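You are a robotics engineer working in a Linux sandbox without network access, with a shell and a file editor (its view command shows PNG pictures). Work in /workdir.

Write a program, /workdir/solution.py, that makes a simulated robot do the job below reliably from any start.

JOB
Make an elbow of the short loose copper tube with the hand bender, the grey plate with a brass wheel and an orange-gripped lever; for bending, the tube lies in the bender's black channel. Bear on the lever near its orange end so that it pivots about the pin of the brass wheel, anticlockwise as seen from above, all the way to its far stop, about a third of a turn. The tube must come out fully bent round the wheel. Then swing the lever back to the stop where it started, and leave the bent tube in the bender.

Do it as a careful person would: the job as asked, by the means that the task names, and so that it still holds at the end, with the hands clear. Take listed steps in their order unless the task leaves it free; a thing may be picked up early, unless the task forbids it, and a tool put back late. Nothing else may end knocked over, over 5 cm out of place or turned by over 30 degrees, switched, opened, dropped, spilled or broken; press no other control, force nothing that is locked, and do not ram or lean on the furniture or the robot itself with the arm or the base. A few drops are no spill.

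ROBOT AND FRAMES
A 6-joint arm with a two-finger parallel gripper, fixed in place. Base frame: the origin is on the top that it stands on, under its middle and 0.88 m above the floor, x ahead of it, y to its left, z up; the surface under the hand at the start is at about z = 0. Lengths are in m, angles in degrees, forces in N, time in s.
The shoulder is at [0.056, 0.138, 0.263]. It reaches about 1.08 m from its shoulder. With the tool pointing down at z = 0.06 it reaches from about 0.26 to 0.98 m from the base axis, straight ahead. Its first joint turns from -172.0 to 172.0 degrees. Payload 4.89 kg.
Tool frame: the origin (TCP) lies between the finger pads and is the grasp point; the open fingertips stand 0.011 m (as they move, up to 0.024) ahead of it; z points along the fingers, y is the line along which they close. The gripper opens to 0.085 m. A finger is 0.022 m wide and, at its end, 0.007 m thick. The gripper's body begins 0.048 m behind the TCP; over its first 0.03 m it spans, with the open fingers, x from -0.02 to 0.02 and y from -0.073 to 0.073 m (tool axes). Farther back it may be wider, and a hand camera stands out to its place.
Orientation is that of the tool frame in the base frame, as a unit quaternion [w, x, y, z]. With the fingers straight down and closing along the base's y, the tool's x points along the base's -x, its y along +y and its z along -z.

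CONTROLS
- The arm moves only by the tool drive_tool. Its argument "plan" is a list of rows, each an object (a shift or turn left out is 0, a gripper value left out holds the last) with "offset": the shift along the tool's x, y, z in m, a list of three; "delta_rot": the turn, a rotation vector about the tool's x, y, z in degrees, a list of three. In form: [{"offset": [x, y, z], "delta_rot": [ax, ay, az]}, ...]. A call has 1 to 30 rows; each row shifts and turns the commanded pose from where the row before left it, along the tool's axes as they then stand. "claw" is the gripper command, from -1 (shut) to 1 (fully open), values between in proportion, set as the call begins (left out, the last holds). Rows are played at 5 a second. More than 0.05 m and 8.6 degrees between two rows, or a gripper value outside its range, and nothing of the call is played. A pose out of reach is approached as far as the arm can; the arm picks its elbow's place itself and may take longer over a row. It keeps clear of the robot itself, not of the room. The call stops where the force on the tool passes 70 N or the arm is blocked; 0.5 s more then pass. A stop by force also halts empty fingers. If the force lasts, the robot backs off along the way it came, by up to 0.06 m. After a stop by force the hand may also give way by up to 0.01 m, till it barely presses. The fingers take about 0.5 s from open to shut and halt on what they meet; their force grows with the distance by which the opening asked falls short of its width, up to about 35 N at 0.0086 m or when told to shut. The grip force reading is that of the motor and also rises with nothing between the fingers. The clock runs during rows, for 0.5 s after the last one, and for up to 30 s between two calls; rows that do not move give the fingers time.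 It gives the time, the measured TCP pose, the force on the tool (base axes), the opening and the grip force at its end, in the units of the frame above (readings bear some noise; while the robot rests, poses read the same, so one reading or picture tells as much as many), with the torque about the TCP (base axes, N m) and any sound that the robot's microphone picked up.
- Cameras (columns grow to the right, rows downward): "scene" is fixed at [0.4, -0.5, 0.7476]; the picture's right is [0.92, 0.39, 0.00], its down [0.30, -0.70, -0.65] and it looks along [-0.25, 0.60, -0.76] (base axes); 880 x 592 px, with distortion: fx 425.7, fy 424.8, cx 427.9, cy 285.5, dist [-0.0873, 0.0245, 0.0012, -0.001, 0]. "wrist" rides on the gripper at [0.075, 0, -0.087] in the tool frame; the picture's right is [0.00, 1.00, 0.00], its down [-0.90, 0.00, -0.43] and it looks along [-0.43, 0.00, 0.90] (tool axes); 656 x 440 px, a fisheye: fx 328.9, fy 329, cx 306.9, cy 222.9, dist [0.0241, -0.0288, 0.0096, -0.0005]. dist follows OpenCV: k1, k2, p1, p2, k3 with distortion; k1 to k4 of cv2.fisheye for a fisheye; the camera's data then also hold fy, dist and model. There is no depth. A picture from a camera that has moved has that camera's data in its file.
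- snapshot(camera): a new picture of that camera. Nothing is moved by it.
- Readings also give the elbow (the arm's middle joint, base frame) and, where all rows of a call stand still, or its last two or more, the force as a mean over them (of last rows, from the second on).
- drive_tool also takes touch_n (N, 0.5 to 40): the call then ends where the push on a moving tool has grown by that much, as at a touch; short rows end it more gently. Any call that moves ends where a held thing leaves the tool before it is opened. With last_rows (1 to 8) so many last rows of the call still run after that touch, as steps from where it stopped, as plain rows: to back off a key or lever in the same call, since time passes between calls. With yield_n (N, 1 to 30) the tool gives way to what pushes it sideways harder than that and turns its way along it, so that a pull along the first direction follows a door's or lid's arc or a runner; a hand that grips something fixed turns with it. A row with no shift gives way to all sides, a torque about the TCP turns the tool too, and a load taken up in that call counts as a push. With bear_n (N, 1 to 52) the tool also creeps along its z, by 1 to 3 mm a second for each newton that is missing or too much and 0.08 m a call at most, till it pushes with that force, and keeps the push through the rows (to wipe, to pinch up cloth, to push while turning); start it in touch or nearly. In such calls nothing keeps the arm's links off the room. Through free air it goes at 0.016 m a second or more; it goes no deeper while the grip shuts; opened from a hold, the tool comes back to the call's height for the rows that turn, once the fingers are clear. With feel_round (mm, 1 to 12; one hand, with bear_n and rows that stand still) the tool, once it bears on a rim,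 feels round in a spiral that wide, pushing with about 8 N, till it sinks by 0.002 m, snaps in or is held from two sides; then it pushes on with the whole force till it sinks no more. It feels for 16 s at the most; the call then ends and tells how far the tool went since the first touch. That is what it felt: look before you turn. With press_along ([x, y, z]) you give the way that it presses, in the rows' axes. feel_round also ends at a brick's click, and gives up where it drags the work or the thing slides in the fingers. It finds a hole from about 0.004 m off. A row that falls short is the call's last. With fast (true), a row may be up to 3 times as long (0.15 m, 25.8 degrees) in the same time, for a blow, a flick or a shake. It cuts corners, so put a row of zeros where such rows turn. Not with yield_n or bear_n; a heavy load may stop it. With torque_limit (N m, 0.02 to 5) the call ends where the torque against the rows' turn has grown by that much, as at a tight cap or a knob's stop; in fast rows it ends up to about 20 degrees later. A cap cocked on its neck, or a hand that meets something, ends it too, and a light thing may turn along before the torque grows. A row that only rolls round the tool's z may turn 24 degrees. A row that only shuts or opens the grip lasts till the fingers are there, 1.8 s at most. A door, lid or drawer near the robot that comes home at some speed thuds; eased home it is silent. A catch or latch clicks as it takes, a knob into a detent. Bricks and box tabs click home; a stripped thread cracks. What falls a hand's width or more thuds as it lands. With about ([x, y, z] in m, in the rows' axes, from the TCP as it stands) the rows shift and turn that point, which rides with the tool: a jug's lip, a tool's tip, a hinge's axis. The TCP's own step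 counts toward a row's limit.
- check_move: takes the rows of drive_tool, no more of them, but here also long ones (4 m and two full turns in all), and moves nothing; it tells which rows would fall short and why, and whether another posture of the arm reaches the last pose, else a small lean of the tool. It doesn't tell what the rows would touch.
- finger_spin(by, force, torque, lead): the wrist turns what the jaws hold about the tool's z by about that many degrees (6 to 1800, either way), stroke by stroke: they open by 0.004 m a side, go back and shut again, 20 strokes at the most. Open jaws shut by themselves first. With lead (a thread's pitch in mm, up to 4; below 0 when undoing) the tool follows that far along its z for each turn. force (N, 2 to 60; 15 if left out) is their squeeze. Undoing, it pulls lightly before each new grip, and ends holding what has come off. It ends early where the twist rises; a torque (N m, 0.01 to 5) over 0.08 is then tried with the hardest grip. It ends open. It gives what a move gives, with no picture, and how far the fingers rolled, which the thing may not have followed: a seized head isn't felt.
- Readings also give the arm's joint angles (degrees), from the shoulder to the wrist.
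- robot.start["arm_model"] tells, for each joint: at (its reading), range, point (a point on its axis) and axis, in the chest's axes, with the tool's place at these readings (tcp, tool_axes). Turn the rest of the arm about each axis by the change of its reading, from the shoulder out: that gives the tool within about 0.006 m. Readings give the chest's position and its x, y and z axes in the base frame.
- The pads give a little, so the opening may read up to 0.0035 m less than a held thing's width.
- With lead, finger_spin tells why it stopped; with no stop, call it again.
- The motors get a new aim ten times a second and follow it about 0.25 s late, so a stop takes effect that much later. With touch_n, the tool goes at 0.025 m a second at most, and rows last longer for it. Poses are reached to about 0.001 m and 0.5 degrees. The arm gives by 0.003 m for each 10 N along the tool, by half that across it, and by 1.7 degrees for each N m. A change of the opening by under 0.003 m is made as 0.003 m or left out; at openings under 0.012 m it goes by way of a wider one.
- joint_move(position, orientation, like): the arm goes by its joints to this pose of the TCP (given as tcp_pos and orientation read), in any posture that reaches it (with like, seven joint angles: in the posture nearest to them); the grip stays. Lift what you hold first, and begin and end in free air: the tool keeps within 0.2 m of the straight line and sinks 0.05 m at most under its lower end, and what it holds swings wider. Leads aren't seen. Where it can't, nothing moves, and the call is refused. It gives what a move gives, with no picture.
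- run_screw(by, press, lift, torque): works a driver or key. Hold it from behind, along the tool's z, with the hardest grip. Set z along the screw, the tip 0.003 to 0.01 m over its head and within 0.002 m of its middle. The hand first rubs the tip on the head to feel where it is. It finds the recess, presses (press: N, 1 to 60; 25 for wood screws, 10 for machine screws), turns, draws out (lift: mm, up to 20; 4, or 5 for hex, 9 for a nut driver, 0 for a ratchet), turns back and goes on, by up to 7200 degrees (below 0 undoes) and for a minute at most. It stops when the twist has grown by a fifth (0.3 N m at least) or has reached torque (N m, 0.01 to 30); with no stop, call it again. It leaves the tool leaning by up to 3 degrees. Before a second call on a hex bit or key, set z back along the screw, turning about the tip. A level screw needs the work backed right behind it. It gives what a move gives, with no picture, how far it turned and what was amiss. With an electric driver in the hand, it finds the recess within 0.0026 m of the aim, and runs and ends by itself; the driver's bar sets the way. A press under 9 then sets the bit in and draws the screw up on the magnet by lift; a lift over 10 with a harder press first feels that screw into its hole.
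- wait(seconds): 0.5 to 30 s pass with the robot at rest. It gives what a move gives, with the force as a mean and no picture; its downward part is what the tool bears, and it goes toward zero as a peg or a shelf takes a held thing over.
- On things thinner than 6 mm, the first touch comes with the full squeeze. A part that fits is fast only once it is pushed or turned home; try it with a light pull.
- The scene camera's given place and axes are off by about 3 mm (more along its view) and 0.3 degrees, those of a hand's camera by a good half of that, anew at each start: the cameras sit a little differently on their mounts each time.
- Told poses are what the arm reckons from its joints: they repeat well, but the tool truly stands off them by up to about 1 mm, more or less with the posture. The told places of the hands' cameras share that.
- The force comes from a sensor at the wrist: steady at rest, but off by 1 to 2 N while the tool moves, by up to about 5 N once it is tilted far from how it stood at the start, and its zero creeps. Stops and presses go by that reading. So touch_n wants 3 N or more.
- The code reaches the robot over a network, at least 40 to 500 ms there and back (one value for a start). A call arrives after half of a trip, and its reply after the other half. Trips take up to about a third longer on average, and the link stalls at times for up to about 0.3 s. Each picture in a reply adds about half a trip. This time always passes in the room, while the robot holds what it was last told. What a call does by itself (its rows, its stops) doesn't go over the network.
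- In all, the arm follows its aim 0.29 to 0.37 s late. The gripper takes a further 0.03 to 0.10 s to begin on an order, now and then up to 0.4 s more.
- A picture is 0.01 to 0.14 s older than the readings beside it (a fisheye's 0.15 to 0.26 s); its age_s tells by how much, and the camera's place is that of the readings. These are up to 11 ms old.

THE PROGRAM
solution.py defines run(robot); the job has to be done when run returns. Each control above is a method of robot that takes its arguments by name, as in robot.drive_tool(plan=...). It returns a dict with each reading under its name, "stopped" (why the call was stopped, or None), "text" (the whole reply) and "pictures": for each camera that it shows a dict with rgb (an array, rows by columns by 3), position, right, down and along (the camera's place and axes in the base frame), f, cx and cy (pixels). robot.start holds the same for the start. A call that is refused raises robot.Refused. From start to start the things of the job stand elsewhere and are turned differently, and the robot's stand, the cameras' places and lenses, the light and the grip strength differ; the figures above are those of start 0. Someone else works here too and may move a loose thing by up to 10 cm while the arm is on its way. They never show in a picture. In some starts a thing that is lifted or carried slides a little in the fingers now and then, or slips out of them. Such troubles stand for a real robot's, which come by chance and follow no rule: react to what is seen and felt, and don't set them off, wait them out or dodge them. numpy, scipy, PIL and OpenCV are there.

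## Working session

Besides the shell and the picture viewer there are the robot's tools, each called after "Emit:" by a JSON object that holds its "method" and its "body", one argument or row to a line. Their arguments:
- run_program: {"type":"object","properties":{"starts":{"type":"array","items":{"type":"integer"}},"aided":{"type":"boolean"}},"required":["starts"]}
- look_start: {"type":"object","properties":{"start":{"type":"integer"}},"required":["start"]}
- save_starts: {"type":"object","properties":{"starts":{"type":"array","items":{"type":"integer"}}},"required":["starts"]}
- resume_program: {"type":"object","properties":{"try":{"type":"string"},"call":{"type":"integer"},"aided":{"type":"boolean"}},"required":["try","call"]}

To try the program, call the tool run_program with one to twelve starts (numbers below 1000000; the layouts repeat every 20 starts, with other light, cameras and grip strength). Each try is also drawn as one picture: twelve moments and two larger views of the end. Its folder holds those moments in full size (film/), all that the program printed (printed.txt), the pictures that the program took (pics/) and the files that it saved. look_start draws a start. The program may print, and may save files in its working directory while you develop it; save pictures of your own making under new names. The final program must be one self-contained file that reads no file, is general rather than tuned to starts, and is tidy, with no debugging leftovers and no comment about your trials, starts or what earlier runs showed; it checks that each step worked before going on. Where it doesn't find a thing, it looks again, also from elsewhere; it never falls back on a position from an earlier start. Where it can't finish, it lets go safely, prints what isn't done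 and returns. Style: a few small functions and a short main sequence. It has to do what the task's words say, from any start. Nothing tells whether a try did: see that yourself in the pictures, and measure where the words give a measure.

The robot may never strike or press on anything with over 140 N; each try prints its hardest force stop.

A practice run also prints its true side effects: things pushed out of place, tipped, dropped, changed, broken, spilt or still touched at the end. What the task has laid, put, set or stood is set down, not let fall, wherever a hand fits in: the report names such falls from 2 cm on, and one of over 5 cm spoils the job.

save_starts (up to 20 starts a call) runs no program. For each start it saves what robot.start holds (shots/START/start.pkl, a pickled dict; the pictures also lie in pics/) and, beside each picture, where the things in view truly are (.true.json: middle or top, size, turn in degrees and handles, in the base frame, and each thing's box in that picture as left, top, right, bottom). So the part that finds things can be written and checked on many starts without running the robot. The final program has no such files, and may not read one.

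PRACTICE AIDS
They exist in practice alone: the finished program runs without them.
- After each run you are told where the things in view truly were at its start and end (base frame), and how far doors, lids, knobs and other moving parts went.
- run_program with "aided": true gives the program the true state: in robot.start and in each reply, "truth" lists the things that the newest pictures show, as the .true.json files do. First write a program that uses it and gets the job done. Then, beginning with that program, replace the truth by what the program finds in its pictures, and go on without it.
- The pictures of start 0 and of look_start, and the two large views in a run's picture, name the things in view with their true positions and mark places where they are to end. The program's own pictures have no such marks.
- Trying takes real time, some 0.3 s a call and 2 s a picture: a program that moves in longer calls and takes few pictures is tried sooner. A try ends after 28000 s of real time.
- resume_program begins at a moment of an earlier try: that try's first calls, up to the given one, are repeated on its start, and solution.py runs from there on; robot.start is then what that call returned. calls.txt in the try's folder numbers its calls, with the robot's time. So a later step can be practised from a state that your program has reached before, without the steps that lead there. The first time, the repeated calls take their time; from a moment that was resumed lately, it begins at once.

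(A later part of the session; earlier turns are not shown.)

Emit:
{"method": "run_program", "body": {
  "starts": [46,33,59,114,115,116,117,118,119,120]
}}

```text
start 46: the program ran to its end; ended at 111 s after 50 calls; force stops 0; side effects: none; picture: runs/007_start46/film.png
truly, at the start (base frame, m): bender lever middle [0.406, 0.001, 0.083], turned to 0.0 degrees (shut 0.0, open 118.0); second tube wall middle [0.394, 0.092, 0.047], turned to 0.0 degrees (shut 0.0, open 31.0); third tube wall middle [0.458, 0.093, 0.047], turned to 0.0 degrees (shut 0.0, open 31.0); first tube wall middle [0.368, 0.091, 0.047], turned to 0.0 degrees (shut 0.0, open 31.0); soft copper tube middle [0.277, 0.09, 0.047], turned 1.0 degrees
truly, at the end (base frame, m): bender lever middle [0.406, 0.001, 0.083], turned to 0.0 degrees (shut 0.0, open 118.0); second tube wall middle [0.397, 0.122, 0.047], turned to 31.0 degrees (shut 0.0, open 31.0); soft copper tube middle [0.292, 0.092, 0.047], turned 3.0 degrees; third tube wall middle [0.398, 0.184, 0.047], turned to 31.0 degrees (shut 0.0, open 31.0); stubs drawer middle [0.268, 0.041, -0.14], slid to 0.0 (shut 0.0, open 0.368)
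truly, parts that move: bender lever turns from 0 (shut) to 118 (open) degrees: 0 at the start, 0 to 118 on the way, 0 at the end; second tube wall turns from 0 (shut) to 31 (open) degrees: 0 at the start, 0 to 31 on the way, 31 at the end; third tube wall turns from 0 (shut) to 31 (open) degrees: 0 at the start, 0 to 31 on the way, 31 at the end; first tube wall turns from 0 (shut) to 31 (open) degrees: 0 at the start, 0 to 30.3 on the way, 30.3 at the end; stubs drawer slides from 0 (shut) to 368 (open) mm: 0 at the start, 0 to 0 on the way, 0 at the end; caps drawer slides from 0 (shut) to 368 (open) mm: 0 at the start, 0 to 0 on the way, 0 at the end; crimp lever turns from 0 (shut) to 90 (open) degrees: -0 at the start, -0 to -0 on the way, -0 at the end
Done: tube bent by 93 degrees; lever swung to 118.2 and back to 0.5 degrees.

start 33: the program ran to its end; ended at 110 s after 52 calls; force stops 0; side effects: none; picture: runs/007_start33/film.png
truly, at the start (base frame, m): bender lever middle [0.406, 0.001, 0.083], turned to 0.0 degrees (shut 0.0, open 118.0); second tube wall middle [0.394, 0.092, 0.047], turned to 0.0 degrees (shut 0.0, open 31.0); third tube wall middle [0.458, 0.093, 0.047], turned to 0.0 degrees (shut 0.0, open 31.0); first tube wall middle [0.368, 0.091, 0.047], turned to 0.0 degrees (shut 0.0, open 31.0); soft copper tube middle [0.277, 0.09, 0.047], turned 1.0 degrees; ringed tube joint middle [0.795, 0.0, 0.011], turned 0.0 degrees
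truly, at the end (base frame, m): bender lever middle [0.406, 0.001, 0.083], turned to 0.0 degrees (shut 0.0, open 118.0); second tube wall middle [0.397, 0.122, 0.047], turned to 31.0 degrees (shut 0.0, open 31.0); first tube wall middle [0.381, 0.103, 0.047], turned to 30.3 degrees (shut 0.0, open 31.0); soft copper tube middle [0.292, 0.092, 0.047], turned 3.0 degrees; third tube wall middle [0.398, 0.184, 0.047], turned to 31.0 degrees (shut 0.0, open 31.0); stubs drawer middle [0.267, 0.041, -0.14], slid to 0.0 (shut 0.0, open 0.368)
truly, parts that move: bender lever turns from 0 (shut) to 118 (open) degrees: 0 at the start, 0 to 118 on the way, 0 at the end; second tube wall turns from 0 (shut) to 31 (open) degrees: 0 at the start, 0 to 31 on the way, 31 at the end; third tube wall turns from 0 (shut) to 31 (open) degrees: 0 at the start, 0 to 31 on the way, 31 at the end; first tube wall turns from 0 (shut) to 31 (open) degrees: 0 at the start, 0 to 30.3 on the way, 30.3 at the end; stubs drawer slides from 0 (shut) to 368 (open) mm: 0 at the start, 0 to 0 on the way, 0 at the end; caps drawer slides from 0 (shut) to 368 (open) mm: 0 at the start, 0 to 0 on the way, 0 at the end; crimp lever turns from 0 (shut) to 90 (open) degrees: -0 at the start, -0 to -0 on the way, -0 at the end
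Done: tube bent by 93 degrees; lever swung to 117.5 and back to -0.1 degrees.

start 59: the program ran to its end; ended at 113 s after 52 calls; force stops 0; side effects: none; picture: runs/007_start59/film.png
truly, at the start (base frame, m): bender lever middle [0.406, 0.051, 0.083], turned to 0.0 degrees (shut 0.0, open 118.0); second tube wall middle [0.394, 0.142, 0.047], turned to 0.0 degrees (shut 0.0, open 31.0); soft copper tube middle [0.277, 0.14, 0.047], turned 1.0 degrees; first tube wall middle [0.368, 0.141, 0.047], turned to 0.0 degrees (shut 0.0, open 31.0); third tube wall middle [0.458, 0.143, 0.047], turned to 0.0 degrees (shut 0.0, open 31.0); fixings pack middle [0.182, 0.508, 0.618], turned 0.0 degrees
truly, at the end (base frame, m): bender lever middle [0.406, 0.051, 0.083], turned to -0.0 degrees (shut 0.0, open 118.0); second tube wall middle [0.397, 0.172, 0.047], turned to 31.0 degrees (shut 0.0, open 31.0); first tube wall middle [0.381, 0.153, 0.047], turned to 30.4 degrees (shut 0.0, open 31.0); third tube wall middle [0.398, 0.234, 0.047], turned to 31.0 degrees (shut 0.0, open 31.0); soft copper tube middle [0.292, 0.142, 0.047], turned 3.0 degrees; stubs drawer middle [0.268, 0.091, -0.14], slid to 0.0 (shut 0.0, open 0.368)
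truly, parts that move: bender lever turns from 0 (shut) to 118 (open) degrees: 0 at the start, 0 to 118 on the way, -0 at the end; second tube wall turns from 0 (shut) to 31 (open) degrees: 0 at the start, 0 to 31 on the way, 31 at the end; first tube wall turns from 0 (shut) to 31 (open) degrees: 0 at the start, 0 to 30.4 on the way, 30.4 at the end; third tube wall turns from 0 (shut) to 31 (open) degrees: 0 at the start, 0 to 31 on the way, 31 at the end; stubs drawer slides from 0 (shut) to 368 (open) mm: 0 at the start, 0 to 0 on the way, 0 at the end; caps drawer slides from 0 (shut) to 368 (open) mm: 0 at the start, 0 to 0 on the way, 0 at the end; crimp lever turns from 0 (shut) to 90 (open) degrees: -0 at the start, -0 to -0 on the way, -0 at the end
Done: tube bent by 93 degrees; lever swung to 118.4 and back to -0.2 degrees.

start 114: the program ran to its end; ended at 101 s after 51 calls; force stops 0; side effects: none; picture: runs/007_start114/film.png
truly, at the start (base frame, m): bender lever middle [0.406, 0.051, 0.083], turned to 0.0 degrees (shut 0.0, open 118.0); second tube wall middle [0.394, 0.142, 0.047], turned to 0.0 degrees (shut 0.0, open 31.0); third tube wall middle [0.458, 0.143, 0.047], turned to 0.0 degrees (shut 0.0, open 31.0); first tube wall middle [0.368, 0.141, 0.047], turned to 0.0 degrees (shut 0.0, open 31.0); soft copper tube middle [0.277, 0.14, 0.047], turned 1.0 degrees; padlock middle [0.435, 0.566, 0.647], turned -180.0 degrees; fixings pack middle [0.182, 0.508, 0.618], turned 0.0 degrees; spanner middle [0.663, 0.56, 0.589], turned -102.0 degrees
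truly, at the end (base frame, m): bender lever middle [0.406, 0.051, 0.083], turned to 0.0 degrees (shut 0.0, open 118.0); second tube wall middle [0.397, 0.172, 0.047], turned to 31.0 degrees (shut 0.0, open 31.0); first tube wall middle [0.381, 0.153, 0.047], turned to 30.3 degrees (shut 0.0, open 31.0); third tube wall middle [0.398, 0.234, 0.047], turned to 31.0 degrees (shut 0.0, open 31.0); soft copper tube middle [0.292, 0.142, 0.047], turned 3.0 degrees; stubs drawer middle [0.267, 0.091, -0.14], slid to 0.0 (shut 0.0, open 0.368)
truly, parts that move: bender lever turns from 0 (shut) to 118 (open) degrees: 0 at the start, 0 to 118 on the way, 0 at the end; second tube wall turns from 0 (shut) to 31 (open) degrees: 0 at the start, 0 to 31 on the way, 31 at the end; third tube wall turns from 0 (shut) to 31 (open) degrees: 0 at the start, 0 to 31 on the way, 31 at the end; first tube wall turns from 0 (shut) to 31 (open) degrees: 0 at the start, 0 to 30.3 on the way, 30.3 at the end; stubs drawer slides from 0 (shut) to 368 (open) mm: 0 at the start, 0 to 0 on the way, 0 at the end; caps drawer slides from 0 (shut) to 368 (open) mm: 0 at the start, 0 to 0 on the way, 0 at the end; crimp lever turns from 0 (shut) to 90 (open) degrees: -0 at the start, -0 to -0 on the way, -0 at the end
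Done: tube bent by 93 degrees; lever swung to 118.4 and back to -0.3 degrees.

start 115: the program ran to its end; ended at 104 s after 49 calls; force stops 0; side effects: none; picture: runs/007_start115/film.png
truly, at the start (base frame, m): bender lever middle [0.406, 0.001, 0.083], turned to 0.0 degrees (shut 0.0, open 118.0); second tube wall middle [0.394, 0.092, 0.047], turned to 0.0 degrees (shut 0.0, open 31.0); first tube wall middle [0.368, 0.091, 0.047], turned to 0.0 degrees (shut 0.0, open 31.0); soft copper tube middle [0.277, 0.09, 0.047], turned 1.0 degrees; third tube wall middle [0.458, 0.093, 0.047], turned to 0.0 degrees (shut 0.0, open 31.0)
truly, at the end (base frame, m): bender lever middle [0.406, 0.001, 0.083], turned to 0.0 degrees (shut 0.0, open 118.0); second tube wall middle [0.397, 0.122, 0.047], turned to 31.0 degrees (shut 0.0, open 31.0); first tube wall middle [0.381, 0.103, 0.047], turned to 30.3 degrees (shut 0.0, open 31.0); soft copper tube middle [0.292, 0.092, 0.047], turned 3.0 degrees; third tube wall middle [0.398, 0.184, 0.047], turned to 31.0 degrees (shut 0.0, open 31.0); stubs drawer middle [0.268, 0.041, -0.14], slid to 0.0 (shut 0.0, open 0.368)
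truly, parts that move: bender lever turns from 0 (shut) to 118 (open) degrees: 0 at the start, 0 to 118 on the way, 0 at the end; second tube wall turns from 0 (shut) to 31 (open) degrees: 0 at the start, 0 to 31 on the way, 31 at the end; first tube wall turns from 0 (shut) to 31 (open) degrees: 0 at the start, 0 to 30.3 on the way, 30.3 at the end; third tube wall turns from 0 (shut) to 31 (open) degrees: 0 at the start, 0 to 31 on the way, 31 at the end; stubs drawer slides from 0 (shut) to 368 (open) mm: 0 at the start, 0 to 0 on the way, 0 at the end; caps drawer slides from 0 (shut) to 368 (open) mm: 0 at the start, 0 to 0 on the way, 0 at the end; crimp lever turns from 0 (shut) to 90 (open) degrees: -0 at the start, -0 to -0 on the way, -0 at the end
Done: tube bent by 93 degrees; lever swung to 117.6 and back to 0.1 degrees.

start 116: the program ran to its end; ended at 122 s after 51 calls; force stops 0; side effects: none; picture: runs/007_start116/film.png
truly, at the start (base frame, m): bender lever middle [0.406, 0.051, 0.083], turned to 0.0 degrees (shut 0.0, open 118.0); second tube wall middle [0.394, 0.142, 0.047], turned to 0.0 degrees (shut 0.0, open 31.0); third tube wall middle [0.458, 0.143, 0.047], turned to 0.0 degrees (shut 0.0, open 31.0); first tube wall middle [0.368, 0.141, 0.047], turned to 0.0 degrees (shut 0.0, open 31.0); soft copper tube middle [0.277, 0.14, 0.047], turned 1.0 degrees
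truly, at the end (base frame, m): bender lever middle [0.406, 0.051, 0.083], turned to 0.0 degrees (shut 0.0, open 118.0); second tube wall middle [0.397, 0.172, 0.047], turned to 31.0 degrees (shut 0.0, open 31.0); soft copper tube middle [0.292, 0.142, 0.047], turned 3.0 degrees; third tube wall middle [0.398, 0.234, 0.047], turned to 31.0 degrees (shut 0.0, open 31.0)
truly, parts that move: bender lever turns from 0 (shut) to 118 (open) degrees: 0 at the start, 0 to 118 on the way, 0 at the end; second tube wall turns from 0 (shut) to 31 (open) degrees: 0 at the start, 0 to 31 on the way, 31 at the end; third tube wall turns from 0 (shut) to 31 (open) degrees: 0 at the start, 0 to 31 on the way, 31 at the end; first tube wall turns from 0 (shut) to 31 (open) degrees: 0 at the start, 0 to 30.4 on the way, 30.4 at the end; stubs drawer slides from 0 (shut) to 368 (open) mm: 0 at the start, 0 to 0 on the way, 0 at the end; caps drawer slides from 0 (shut) to 368 (open) mm: 0 at the start, 0 to 0 on the way, 0 at the end
Done: tube bent by 93 degrees; lever swung to 117.8 and back to -0.2 degrees.

start 117: the program ran to its end; ended at 111 s after 51 calls; force stops 0; side effects: none; picture: runs/007_start117/film.png
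truly, at the start (base frame, m): bender lever middle [0.406, 0.001, 0.083], turned to 0.0 degrees (shut 0.0, open 118.0); second tube wall middle [0.394, 0.092, 0.047], turned to 0.0 degrees (shut 0.0, open 31.0); third tube wall middle [0.458, 0.093, 0.047], turned to 0.0 degrees (shut 0.0, open 31.0); first tube wall middle [0.368, 0.091, 0.047], turned to 0.0 degrees (shut 0.0, open 31.0)
truly, at the end (base frame, m): bender lever middle [0.406, 0.001, 0.083], turned to 0.0 degrees (shut 0.0, open 118.0); second tube wall middle [0.397, 0.122, 0.047], turned to 31.0 degrees (shut 0.0, open 31.0); first tube wall middle [0.381, 0.103, 0.047], turned to 30.4 degrees (shut 0.0, open 31.0); soft copper tube middle [0.292, 0.092, 0.047], turned 3.0 degrees; third tube wall middle [0.398, 0.184, 0.047], turned to 31.0 degrees (shut 0.0, open 31.0); stubs drawer middle [0.268, 0.041, -0.14], slid to 0.0 (shut 0.0, open 0.368)
truly, parts that move: bender lever turns from 0 (shut) to 118 (open) degrees: 0 at the start, 0 to 118 on the way, 0 at the end; second tube wall turns from 0 (shut) to 31 (open) degrees: 0 at the start, 0 to 31 on the way, 31 at the end; third tube wall turns from 0 (shut) to 31 (open) degrees: 0 at the start, 0 to 31 on the way, 31 at the end; first tube wall turns from 0 (shut) to 31 (open) degrees: 0 at the start, 0 to 30.4 on the way, 30.4 at the end; stubs drawer slides from 0 (shut) to 368 (open) mm: 0 at the start, 0 to 0 on the way, 0 at the end; caps drawer slides from 0 (shut) to 368 (open) mm: 0 at the start, 0 to 0 on the way, 0 at the end; crimp lever turns from 0 (shut) to 90 (open) degrees: -0 at the start, -0 to -0 on the way, -0 at the end
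Done: tube bent by 93 degrees; lever swung to 118.4 and back to -0.3 degrees.

start 118: the program ran to its end; ended at 116 s after 51 calls; force stops 0; side effects: none; picture: runs/007_start118/film.png
truly, at the start (base frame, m): bender lever middle [0.406, 0.001, 0.083], turned to 0.0 degrees (shut 0.0, open 118.0); second tube wall middle [0.394, 0.092, 0.047], turned to 0.0 degrees (shut 0.0, open 31.0); third tube wall middle [0.458, 0.093, 0.047], turned to 0.0 degrees (shut 0.0, open 31.0); first tube wall middle [0.368, 0.091, 0.047], turned to 0.0 degrees (shut 0.0, open 31.0)
truly, at the end (base frame, m): bender lever middle [0.406, 0.001, 0.083], turned to 0.0 degrees (shut 0.0, open 118.0); second tube wall middle [0.397, 0.122, 0.047], turned to 31.0 degrees (shut 0.0, open 31.0); first tube wall middle [0.381, 0.103, 0.047], turned to 30.3 degrees (shut 0.0, open 31.0); soft copper tube middle [0.292, 0.092, 0.047], turned 3.0 degrees; third tube wall middle [0.398, 0.184, 0.047], turned to 31.0 degrees (shut 0.0, open 31.0); stubs drawer middle [0.267, 0.041, -0.14], slid to 0.0 (shut 0.0, open 0.368)
truly, parts that move: bender lever turns from 0 (shut) to 118 (open) degrees: 0 at the start, 0 to 118 on the way, 0 at the end; second tube wall turns from 0 (shut) to 31 (open) degrees: 0 at the start, 0 to 31 on the way, 31 at the end; third tube wall turns from 0 (shut) to 31 (open) degrees: 0 at the start, 0 to 31 on the way, 31 at the end; first tube wall turns from 0 (shut) to 31 (open) degrees: 0 at the start, 0 to 30.3 on the way, 30.3 at the end; stubs drawer slides from 0 (shut) to 368 (open) mm: 0 at the start, 0 to 0 on the way, 0 at the end; caps drawer slides from 0 (shut) to 368 (open) mm: 0 at the start, 0 to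 0 on the way, 0 at the end; crimp lever turns from 0 (shut) to 90 (open) degrees: -0 at the start, -0 to -0 on the way, -0 at the end
Done: tube bent by 92 degrees; lever swung to 118.3 and back to -0.2 degrees.

start 119: the program ran to its end; ended at 117 s after 50 calls; force stops 0; side effects: none; picture: runs/007_start119/film.png
truly, at the start (base frame, m): bender lever middle [0.406, 0.051, 0.083], turned to 0.0 degrees (shut 0.0, open 118.0); second tube wall middle [0.394, 0.142, 0.047], turned to 0.0 degrees (shut 0.0, open 31.0); third tube wall middle [0.458, 0.143, 0.047], turned to 0.0 degrees (shut 0.0, open 31.0); first tube wall middle [0.368, 0.141, 0.047], turned to 0.0 degrees (shut 0.0, open 31.0); soft copper tube middle [0.277, 0.14, 0.047], turned 1.0 degrees
truly, at the end (base frame, m): bender lever middle [0.406, 0.051, 0.083], turned to 0.0 degrees (shut 0.0, open 118.0); second tube wall middle [0.397, 0.172, 0.047], turned to 31.0 degrees (shut 0.0, open 31.0); first tube wall middle [0.381, 0.153, 0.047], turned to 30.3 degrees (shut 0.0, open 31.0); soft copper tube middle [0.292, 0.142, 0.047], turned 3.0 degrees; third tube wall middle [0.398, 0.234, 0.047], turned to 31.0 degrees (shut 0.0, open 31.0); stubs drawer middle [0.268, 0.091, -0.14], slid to 0.0 (shut 0.0, open 0.368)
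truly, parts that move: bender lever turns from 0 (shut) to 118 (open) degrees: 0 at the start, 0 to 118 on the way, 0 at the end; second tube wall turns from 0 (shut) to 31 (open) degrees: 0 at the start, 0 to 31 on the way, 31 at the end; third tube wall turns from 0 (shut) to 31 (open) degrees: 0 at the start, 0 to 31 on the way, 31 at the end; first tube wall turns from 0 (shut) to 31 (open) degrees: 0 at the start, 0 to 30.3 on the way, 30.3 at the end; stubs drawer slides from 0 (shut) to 368 (open) mm: 0 at the start, 0 to 0 on the way, 0 at the end; caps drawer slides from 0 (shut) to 368 (open) mm: 0 at the start, 0 to 0 on the way, 0 at the end; crimp lever turns from 0 (shut) to 90 (open) degrees: -0 at the start, -0 to -0 on the way, -0 at the end
Done: tube bent by 93 degrees; lever swung to 118.2 and back to 0.1 degrees.

start 120: the program ran to its end; ended at 124 s after 52 calls; force stops 0; side effects: none; picture: runs/007_start120/film.png
truly, at the start (base frame, m): bender lever middle [0.406, 0.051, 0.083], turned to 0.0 degrees (shut 0.0, open 118.0); second tube wall middle [0.394, 0.142, 0.047], turned to 0.0 degrees (shut 0.0, open 31.0); third tube wall middle [0.458, 0.143, 0.047], turned to 0.0 degrees (shut 0.0, open 31.0); ringed tube joint middle [0.854, -0.06, 0.011], turned 0.0 degrees; ringed tube joint middle [0.854, -0.005, 0.011], turned 0.0 degrees; ringed tube joint middle [0.854, 0.05, 0.011], turned 0.0 degrees; first tube wall middle [0.368, 0.141, 0.047], turned to 0.0 degrees (shut 0.0, open 31.0); soft copper tube middle [0.277, 0.14, 0.047], turned 1.0 degrees
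truly, at the end (base frame, m): bender lever middle [0.406, 0.051, 0.083], turned to 0.0 degrees (shut 0.0, open 118.0); second tube wall middle [0.397, 0.172, 0.047], turned to 31.0 degrees (shut 0.0, open 31.0); first tube wall middle [0.381, 0.153, 0.047], turned to 30.4 degrees (shut 0.0, open 31.0); soft copper tube middle [0.292, 0.142, 0.047], turned 3.0 degrees; third tube wall middle [0.398, 0.234, 0.047], turned to 31.0 degrees (shut 0.0, open 31.0); stubs drawer middle [0.268, 0.091, -0.14], slid to 0.0 (shut 0.0, open 0.368)
truly, parts that move: bender lever turns from 0 (shut) to 118 (open) degrees: 0 at the start, 0 to 118 on the way, 0 at the end; second tube wall turns from 0 (shut) to 31 (open) degrees: 0 at the start, 0 to 31 on the way, 31 at the end; third tube wall turns from 0 (shut) to 31 (open) degrees: 0 at the start, 0 to 31 on the way, 31 at the end; first tube wall turns from 0 (shut) to 31 (open) degrees: 0 at the start, 0 to 30.4 on the way, 30.4 at the end; stubs drawer slides from 0 (shut) to 368 (open) mm: 0 at the start, 0 to 0 on the way, 0 at the end; caps drawer slides from 0 (shut) to 368 (open) mm: 0 at the start, 0 to 0 on the way, 0 at the end; crimp lever turns from 0 (shut) to 90 (open) degrees: -0 at the start, -0 to -0 on the way, -0 at the end
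Done: tube bent by 93 degrees; lever swung to 118.6 and back to -0.1 degrees.
```

```bash
cd /workdir && cat solution.py && ls runs
```

```text
"""Bend the copper tube in the hand bender, then swing the lever back to its rest stop."""
from collections import namedtuple

import cv2
import numpy as np
from scipy.signal import fftconvolve
from scipy.spatial.transform import Rotation

Bar = namedtuple("Bar", "reach length width orange")    # reach: from the pin to the bar's middle
Bender = namedtuple("Bender", "pin rest")               # the pin's x and y, the resting lever's bearing

# The bender's build, in m and degrees. A "rise" is a height above the lever's axis.
LEVER_HEIGHT = 0.085          # above the bench; measured anew before the grip is taken
GRIP = Bar(0.28, 0.104, 0.026, orange=True)
SHAFT = Bar(0.16, 0.13, 0.015, orange=False)
WHEEL_RADIUS, WHEEL_RISE = 0.0355, -0.029
CAP_RADIUS, CAP_RISE = 0.016, 0.009
TUBE_RISE = -0.038
CHANNEL_TURN = 73.4           # from the resting lever to the way the channel feeds the tube
# Stretches of tube, from one point to another, about the pin and with x along the channel.
CHANNEL_LEG = (-0.135, -0.052), (-0.045, -0.051)
STRAIGHT_LEG = (0.055, -0.050), (0.115, -0.049)
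BENT_LEG = (0.039, 0.030), (0.036, 0.080)
FULL_BEND = 87.0

# Looking.
PIN_FIT, GRIP_FIT, SHAFT_FIT = 0.75, 0.75, 0.4
CAMERA_OFFSET = 0.075         # the wrist camera stands this far behind the fingers
CLEAR_HEIGHT = 0.25           # the hand travels above everything on the bender
LOOKOUTS = 0.0, -30.0, 30.0   # bearings from the robot's base

# Swinging. Lever angles count anticlockwise from its rest.
OPEN, SHUT = 1.0, -1.0
GIVE = 1e-4                   # m that the arm yields for each N
WIND_UP = 0.055               # degrees of swing that this give takes up for each N
STRIDE, CREEP = 15.0, 0.7     # degrees in one call: under way, and close to a stop
FAR_STOP, REST_STOP = (112.0, 132.0), (2.5, -2.0)    # the angles between which each stop is felt for
STOP_PUSH, MAX_PUSH = 6.0, 60.0


class Unfinished(Exception):
    """A step of the job could not be done."""


def heading(yaw):
    return np.array([np.cos(np.radians(yaw)), np.sin(np.radians(yaw))])


def bearing(vector):
    return np.degrees(np.arctan2(vector[1], vector[0]))


def wrap(angle):
    return (angle + 180) % 360 - 180


def upright(xy, z, yaw):
    """The pose with the fingers straight down, closing across the bearing yaw."""
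    return np.array([*xy, z]), Rotation.from_euler("yz", [180, yaw], degrees=True)


# ---------------------------------------------------------------- pictures

def top_view(pic, middle, z, half, cell, yaw=0.0):
    """The picture laid on the level plane z, columns along yaw; half is (along, across)."""
    counts = np.round(np.array(half) / cell).astype(int)
    along, across = cell * heading(yaw), cell * heading(yaw + 90)
    corner = np.array([*(middle - counts @ [along, across]), z]) - pic["position"]
    axes = np.array([pic["right"], pic["down"], pic["along"]])
    plane = axes @ np.column_stack([[*along, 0], [*across, 0], corner])
    matrix = np.array([[pic["f"], 0, pic["cx"]], [0, pic.get("fy", pic["f"]), pic["cy"]], [0, 0, 1]])
    lens = cv2.fisheye if pic.get("model") == "fisheye" else cv2
    maps = lens.initUndistortRectifyMap(matrix, np.array(pic.get("dist", np.zeros(4)), float), np.eye(3),
                                        np.linalg.inv(plane), (2 * counts + 1).tolist(), cv2.CV_32FC1)
    return cv2.GaussianBlur(cv2.remap(pic["rgb"].astype(np.float32), *maps, cv2.INTER_LINEAR), (0, 0), 1)


def tints(view):
    """How orange (red over green) and how brassy (green over blue) each cell is."""
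    red, green, blue = cv2.split(view)
    return (red - green) / 250, (green - blue) / (green + 60)


def shape_fit(view, cell, outside, tint=None):
    """How well a shape centred on each cell fits: edges along its rim, more tint in it than round it.

    outside(x, y) is the distance from the shape's rim, negative within.
    """
    ticks = np.arange(-round(0.07 / cell), round(0.07 / cell) + 1) * cell
    gap = outside(*np.meshgrid(ticks, ticks))
    rim = np.exp(-(gap / (1.5 * cell)) ** 2)
    normals = rim * np.exp(-2j * np.arctan2(*np.gradient(gap))) / rim.sum()
    down, right = np.gradient(np.log(view + 30), axis=(0, 1))
    slope = right + 1j * down
    edges = (slope ** 2).sum(2) / ((abs(slope) ** 2).sum(2) + 6e-4)
    fit = fftconvolve(edges, normals, "same").real
    if tint is not None:
        within, around = gap < 0, (gap > 0) & (gap < 0.015)
        fit += 2 * cv2.filter2D(tint, -1, within / within.sum() - around / around.sum())
    return fit


def peak(fit, middle, cell, yaw=0.0, slack=(np.inf, np.inf)):
    """The best fit in a top view, within slack (along, across) of its middle, and its place."""
    across, along = (np.indices(fit.shape) - (np.array(fit.shape)[:, None, None] - 1) / 2) * cell
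    best = np.where((abs(along) <= slack[0]) & (abs(across) <= slack[1]), fit, -np.inf).argmax()
    return fit.flat[best], middle + along.flat[best] * heading(yaw) + across.flat[best] * heading(yaw + 90)


def find_pin(pic, near, half, cell):
    """The common centre of a brass wheel on a grey plate and of the cap above it, or None."""
    wheel, cap = (top_view(pic, near, LEVER_HEIGHT + rise, (half, half), cell) for rise in (WHEEL_RISE, CAP_RISE))
    orange, brass = tints(wheel)
    not_grey = cv2.blur(abs(orange) + abs(brass), (round(0.15 / cell),) * 2)
    fit, pin = peak(shape_fit(wheel, cell, lambda x, y: np.hypot(x, y) - WHEEL_RADIUS, brass)
                    + shape_fit(cap, cell, lambda x, y: np.hypot(x, y) - CAP_RADIUS) - 2 * not_grey, near, cell)
    return pin if fit > PIN_FIT else None


def bar_fit(pic, pin, yaw, bar, cell):
    """How well this part of the lever is seen at this bearing from the pin, and its middle."""
    near = pin + bar.reach * heading(yaw)
    view = top_view(pic, near, LEVER_HEIGHT, (bar.length / 2 + 0.045, 0.05), cell, yaw)
    fit = shape_fit(view, cell, lambda x, y: np.maximum(abs(x) - bar.length / 2, abs(y) - bar.width / 2),
                    tints(view)[0] if bar.orange else None)
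    return peak(fit, near, cell, yaw, slack=(0.025, 0.012))


def find_grip(pic, pin, yaws, cell=0.001):
    """The middle of the orange grip, sought at these bearings from the pin, or None."""
    fits = (bar_fit(pic, pin, yaw, GRIP, cell) for yaw in yaws)
    fit, middle = max(fits, key=lambda found: found[0], default=(0, None))
    return middle if fit > GRIP_FIT else None


def find_bender(pic, near, half, cell):
    """A wheel within half of the place near, joined by a shaft to an orange grip; or None."""
    pin = find_pin(pic, near, half, cell)
    if pin is None:
        return None
    yaws = [yaw for yaw in range(0, 360, 3) if bar_fit(pic, pin, yaw, SHAFT, 1.3 * cell)[0] > SHAFT_FIT]
    grip = find_grip(pic, pin, yaws, 1.3 * cell)
    return None if grip is None else Bender(pin, bearing(grip - pin))


def find_leg(pic, bender, leg):
    """The bearing of the copper that runs along this stretch of the bender, or None."""
    feed = bender.rest + CHANNEL_TURN
    start, end = bender.pin + np.array(leg) @ [heading(feed), heading(feed + 90)]
    yaw, half = bearing(end - start), (np.linalg.norm(end - start) / 2, 0.016)
    orange, _ = tints(top_view(pic, (start + end) / 2, LEVER_HEIGHT + TUBE_RISE, half, 0.001, yaw))
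    copper = orange > np.maximum(orange[0], orange[-1]) + 0.07
    if copper.any(0).mean() < 0.85:
        return None
    rows, columns = np.nonzero(copper)
    return yaw + np.degrees(np.arctan(np.polyfit(columns, rows, 1)[0]))


def tube_bend(pic, bender, free_leg):
    """The angle between the tube's leg in the channel and its free leg; None unless both are seen."""
    held, free = (find_leg(pic, bender, leg) for leg in (CHANNEL_LEG, free_leg))
    return None if held is None or free is None else wrap(free - held)


# ---------------------------------------------------------------- the arm

class Arm:
    """The robot, with its newest readings (now) and the pose last asked of it (aim)."""

    def __init__(self, robot):
        self.robot, self.now = robot, robot.start
        self.aim = self.pose()

    def pose(self):
        return np.array(self.now["tcp_pos"]), Rotation.from_quat(np.roll(self.now["orientation"], -1))

    def force(self):
        return np.array(self.now.get("mean force", self.now["wrist_force"]))

    def picture(self, camera):
        return self.robot.snapshot(camera=camera)["pictures"][camera]

    def follow(self, poses, **options):
        """Drive through the poses and settle; False if the call was stopped."""
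        plan = []
        for place, turn in poses:
            back = self.aim[1].inv()
            plan.append({"offset": back.apply(place - self.aim[0]).tolist(),
                         "delta_rot": (back * turn).as_rotvec(degrees=True).tolist()})
            self.aim = place, turn
        self.now = self.robot.drive_tool(plan=plan + [{}, {}], **options)
        return not self.now["stopped"]

    def go(self, goal, step=0.035, **options):
        """Move straight to a pose through free air; False if it was not reached."""
        place, turn = self.aim = self.pose()
        shift, spin = goal[0] - place, (turn.inv() * goal[1]).as_rotvec()
        count = 1 + int(max(np.linalg.norm(shift) / step, np.degrees(np.linalg.norm(spin)) / 7))
        poses = [(place + shift * k, turn * Rotation.from_rotvec(spin * k)) for k in np.arange(1, count + 1) / count]
        return (all(self.follow(poses[i:i + 28], **options) for i in range(0, count, 28))
                and np.linalg.norm(self.pose()[0] - goal[0]) < 0.01)

    def claw(self, command):
        self.follow([self.aim] * 3, claw=command)

    def let_go(self):
        """Open the fingers and rise straight up, clear of the bender."""
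        self.claw(OPEN)
        place, turn = self.pose()
        self.go((np.array([*place[:2], max(place[2], CLEAR_HEIGHT)]), turn), step=0.02)


# ---------------------------------------------------------------- looking

def look(arm, spot, yaw, find):
    """Hold the wrist camera over a spot, then beside it, till find(picture) gives something.

    Returns that, or None, and the last picture.
    """
    found = pic = None
    for aside, higher in (0.0, 0.0), (0.035, 0.03), (-0.035, 0.06):
        hand = spot + CAMERA_OFFSET * heading(yaw) + aside * heading(yaw + 90)
        if not arm.go(upright(hand, CLEAR_HEIGHT + 0.02 + higher, yaw)):
            raise Unfinished("the hand could not get over the bender")
        pic = arm.picture("wrist")
        found = find(pic)
        if found is not None:
            break
    return found, pic


def overviews(arm):
    """Wide pictures of the bench: the scene as it is, then both cameras' with the hand at each lookout."""
    yield arm.picture("scene")
    for yaw in LOOKOUTS:
        arm.go(upright(0.4 * heading(yaw), CLEAR_HEIGHT + 0.1, yaw))
        yield from (arm.picture(camera) for camera in ("scene", "wrist"))


def survey(arm):
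    """Find the bender from afar, then measure it from straight above its pin."""
    for overview in overviews(arm):
        rough = find_bender(overview, np.array([0.4, 0.0]), 0.8, 0.0015)
        if rough:
            bender, _ = look(arm, rough.pin, rough.rest, lambda pic: find_bender(pic, rough.pin, 0.1, 0.001))
            if bender:
                return bender
    raise Unfinished("the bender was not found")


def inspect_tube(arm, bender, free_leg):
    """The tube's bend if it lies in the channel and along free_leg, else None; and the picture."""
    return look(arm, bender.pin - 0.04 * heading(bender.rest), bender.rest,
                lambda pic: tube_bend(pic, bender, free_leg))


def locate_grip(arm, pin, yaw):
    """The middle and height of the grip near this bearing, from a view from either side of it."""
    middles, slants = [], []
    for aside in 0.07, -0.07:
        spot = pin + (GRIP.reach - 0.025) * heading(yaw) + aside * heading(yaw + 90)
        middle, pic = look(arm, spot, yaw, lambda pic: find_grip(pic, pin, yaw + np.arange(-18, 19, 2)))
        if middle is None:
            raise Unfinished("the lever's orange grip was not found")
        middles.append(middle)
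        slants.append((pic["position"][:2] - middle) / (pic["position"][2] - LEVER_HEIGHT))
    spread = slants[0] - slants[1]
    rise = (middles[1] - middles[0]) @ spread / (spread @ spread)
    return np.mean(middles, 0) + rise * np.mean(slants, 0), LEVER_HEIGHT + rise


# ---------------------------------------------------------------- the lever

def take_grip(arm, pin, yaw):
    """Close the fingers across the orange grip, which lies near this bearing from the pin."""
    for _ in range(3):
        middle, z = locate_grip(arm, pin, yaw)
        yaw = bearing(middle - pin)
        if arm.go(upright(middle, z + 0.05, yaw)) and arm.go(upright(middle, z, yaw), step=0.005, touch_n=8):
            arm.claw(SHUT)
            if abs(arm.now["opening"] - GRIP.width) < 0.006:
                return
        arm.let_go()
    raise Unfinished("the lever's grip could not be taken")


def turn_lever(arm, pin, by):
    """Carry the held grip round the pin by so many degrees, giving way to any push across the arc."""
    place, turn = arm.aim
    hub = np.array([*pin, place[2]])
    ahead = np.array([*heading(bearing(place - hub) + 90), 0])
    spoke = place - hub + GIVE * (arm.force() - arm.force() @ ahead * ahead)
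    spins = [Rotation.from_euler("z", angle, degrees=True) for angle in np.linspace(0, by, 2 + int(abs(by) / 1.6))[1:]]
    return arm.follow([(hub + spin.apply(spoke), spin * turn) for spin in spins])


def feel_lever(arm, bender, sense):
    """The held lever's angle, the push on it in this sense, and how far the fingers are prised apart."""
    yaw = bearing(arm.pose()[0][:2] - bender.pin)
    prised = arm.now["opening"] - GRIP.width
    angle = wrap(yaw - bender.rest) - sense * np.degrees(prised / 2 / GRIP.reach)
    return angle, -sense * arm.force()[:2] @ heading(yaw + 90), prised


def swing_to_stop(arm, bender, stop):
    """Swing the held lever, creeping at the end, till it stalls on this stop; returns its angle there."""
    first, last = stop
    sense = np.sign(last - first)
    angle, drag, _ = feel_lever(arm, bender, sense)
    for _ in range(60):
        before, step = angle, np.clip(sense * (first - angle), CREEP, STRIDE)
        free = turn_lever(arm, bender.pin, sense * step)
        angle, push, prised = feel_lever(arm, bender, sense)
        if not free or push > MAX_PUSH:
            raise Unfinished(f"the lever is blocked at {angle:.0f} degrees")
        if prised < -GRIP.width / 2:
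            arm.let_go()
            take_grip(arm, bender.pin, bender.rest + before)
            angle, _, _ = feel_lever(arm, bender, sense)
        elif sense * (angle - last) > 0:
            break
        elif sense * (angle - before) > 0.35 * step:
            drag = push
        elif step < 2 * CREEP and (push > drag + STOP_PUSH or prised > 0.004):
            turn_lever(arm, bender.pin, -sense * WIND_UP * push)
            return angle
    raise Unfinished(f"no stop was felt; the lever stands at {angle:.0f} degrees")


def check_result(arm, bender):
    """See that the tube lies fully bent in the bender and the lever at its rest; returns the bend."""
    bend, pic = inspect_tube(arm, bender, BENT_LEG)
    if bend is None or bend < FULL_BEND:
        raise Unfinished("the tube is not seen fully bent round the wheel")
    grip = find_grip(pic, bender.pin, bender.rest + np.arange(-6, 7, 2))
    if grip is None or abs(wrap(bearing(grip - bender.pin) - bender.rest)) > 2:
        raise Unfinished("the lever is not seen back at its rest")
    return bend


def run(robot):
    arm = Arm(robot)
    to_do = ["bending the tube", "swinging the lever back", "confirming the result"]
    try:
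        arm.let_go()
        bender = survey(arm)
        if inspect_tube(arm, bender, STRAIGHT_LEG)[0] is None:
            raise Unfinished("the straight tube is not seen in the channel")
        take_grip(arm, bender.pin, bender.rest)
        far = swing_to_stop(arm, bender, FAR_STOP)
        to_do.pop(0)
        back = swing_to_stop(arm, bender, REST_STOP)
        to_do.pop(0)
        arm.let_go()
        bend = check_result(arm, bender)
        print(f"Done: tube bent by {bend:.0f} degrees; lever swung to {far:.1f} and back to {back:.1f} degrees.")
    except (Unfinished, robot.Refused) as why:
        arm.let_go()
        print(f"Stopped: {why}. Not done: {', '.join(to_do)}.")
002_start0
003_start1
003_start10
003_start11
003_start12
003_start2
003_start3
003_start4
003_start5
003_start6
003_start7
003_start8
003_start9
006_start13
006_start24
006_start40
006_start46
007_start114
007_start115
007_start116
007_start117
007_start118
007_start119
007_start120
007_start33
007_start46
007_start59
```

```bash
cd /workdir && cp solution.py my/solution_v7.py && ls runs/007_start120 runs/007_start120/* | head -60 && cat runs/007_start120/printed.txt && cat runs/007_start120/calls.txt
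```

```text
runs/007_start120/calls.txt
runs/007_start120/film.png
runs/007_start120/printed.txt
runs/007_start120/solution.py

runs/007_start120:
calls.txt
film
film.png
pics
printed.txt
solution.py

runs/007_start120/film:
00_0s.png
01_9s.png
02_22s.png
03_36s.png
04_49s.png
05_60s.png
06_65s.png
07_76s.png
08_90s.png
09_103s.png
10_116s.png
11_124s.png

runs/007_start120/pics:
000_scene.json
000_scene.png
000_wrist.json
000_wrist.png
003_scene.json
003_scene.png
005_wrist.json
005_wrist.png
008_wrist.json
008_wrist.png
011_wrist.json
011_wrist.png
013_wrist.json
013_wrist.png
071_wrist.json
071_wrist.png
Done: tube bent by 93 degrees; lever swung to 118.6 and back to -0.1 degrees.
1 1.9 s drive_tool
2 3.6 s drive_tool
3 4.0 s snapshot
4 8.7 s drive_tool
5 9.2 s snapshot
6 11.7 s drive_tool
7 12.2 s snapshot
8 15.7 s drive_tool
9 16.2 s snapshot
10 19.1 s drive_tool
11 19.5 s snapshot
12 22.4 s drive_tool
13 25.9 s drive_tool
14 28.5 s drive_tool
15 32.0 s drive_tool
16 35.5 s drive_tool
17 39.0 s drive_tool
18 42.5 s drive_tool
19 46.0 s drive_tool
20 49.4 s drive_tool
21 52.9 s drive_tool
22 55.4 s drive_tool
23 57.1 s drive_tool
24 58.7 s drive_tool
25 60.4 s drive_tool
26 62.1 s drive_tool
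27 63.7 s drive_tool
28 65.5 s drive_tool
29 67.1 s drive_tool
30 68.8 s drive_tool
31 70.5 s drive_tool
32 72.1 s drive_tool
33 73.8 s drive_tool
34 75.7 s drive_tool
35 79.2 s drive_tool
36 82.6 s drive_tool
37 86.1 s drive_tool
38 89.6 s drive_tool
39 93.1 s drive_tool
40 96.6 s drive_tool
41 100.1 s drive_tool
42 103.1 s drive_tool
43 104.8 s drive_tool
44 106.6 s drive_tool
45 108.3 s drive_tool
46 110.0 s drive_tool
47 111.6 s drive_tool
48 113.5 s drive_tool
49 116.4 s drive_tool
50 119.7 s drive_tool
51 122.8 s drive_tool
52 123.2 s snapshot
```

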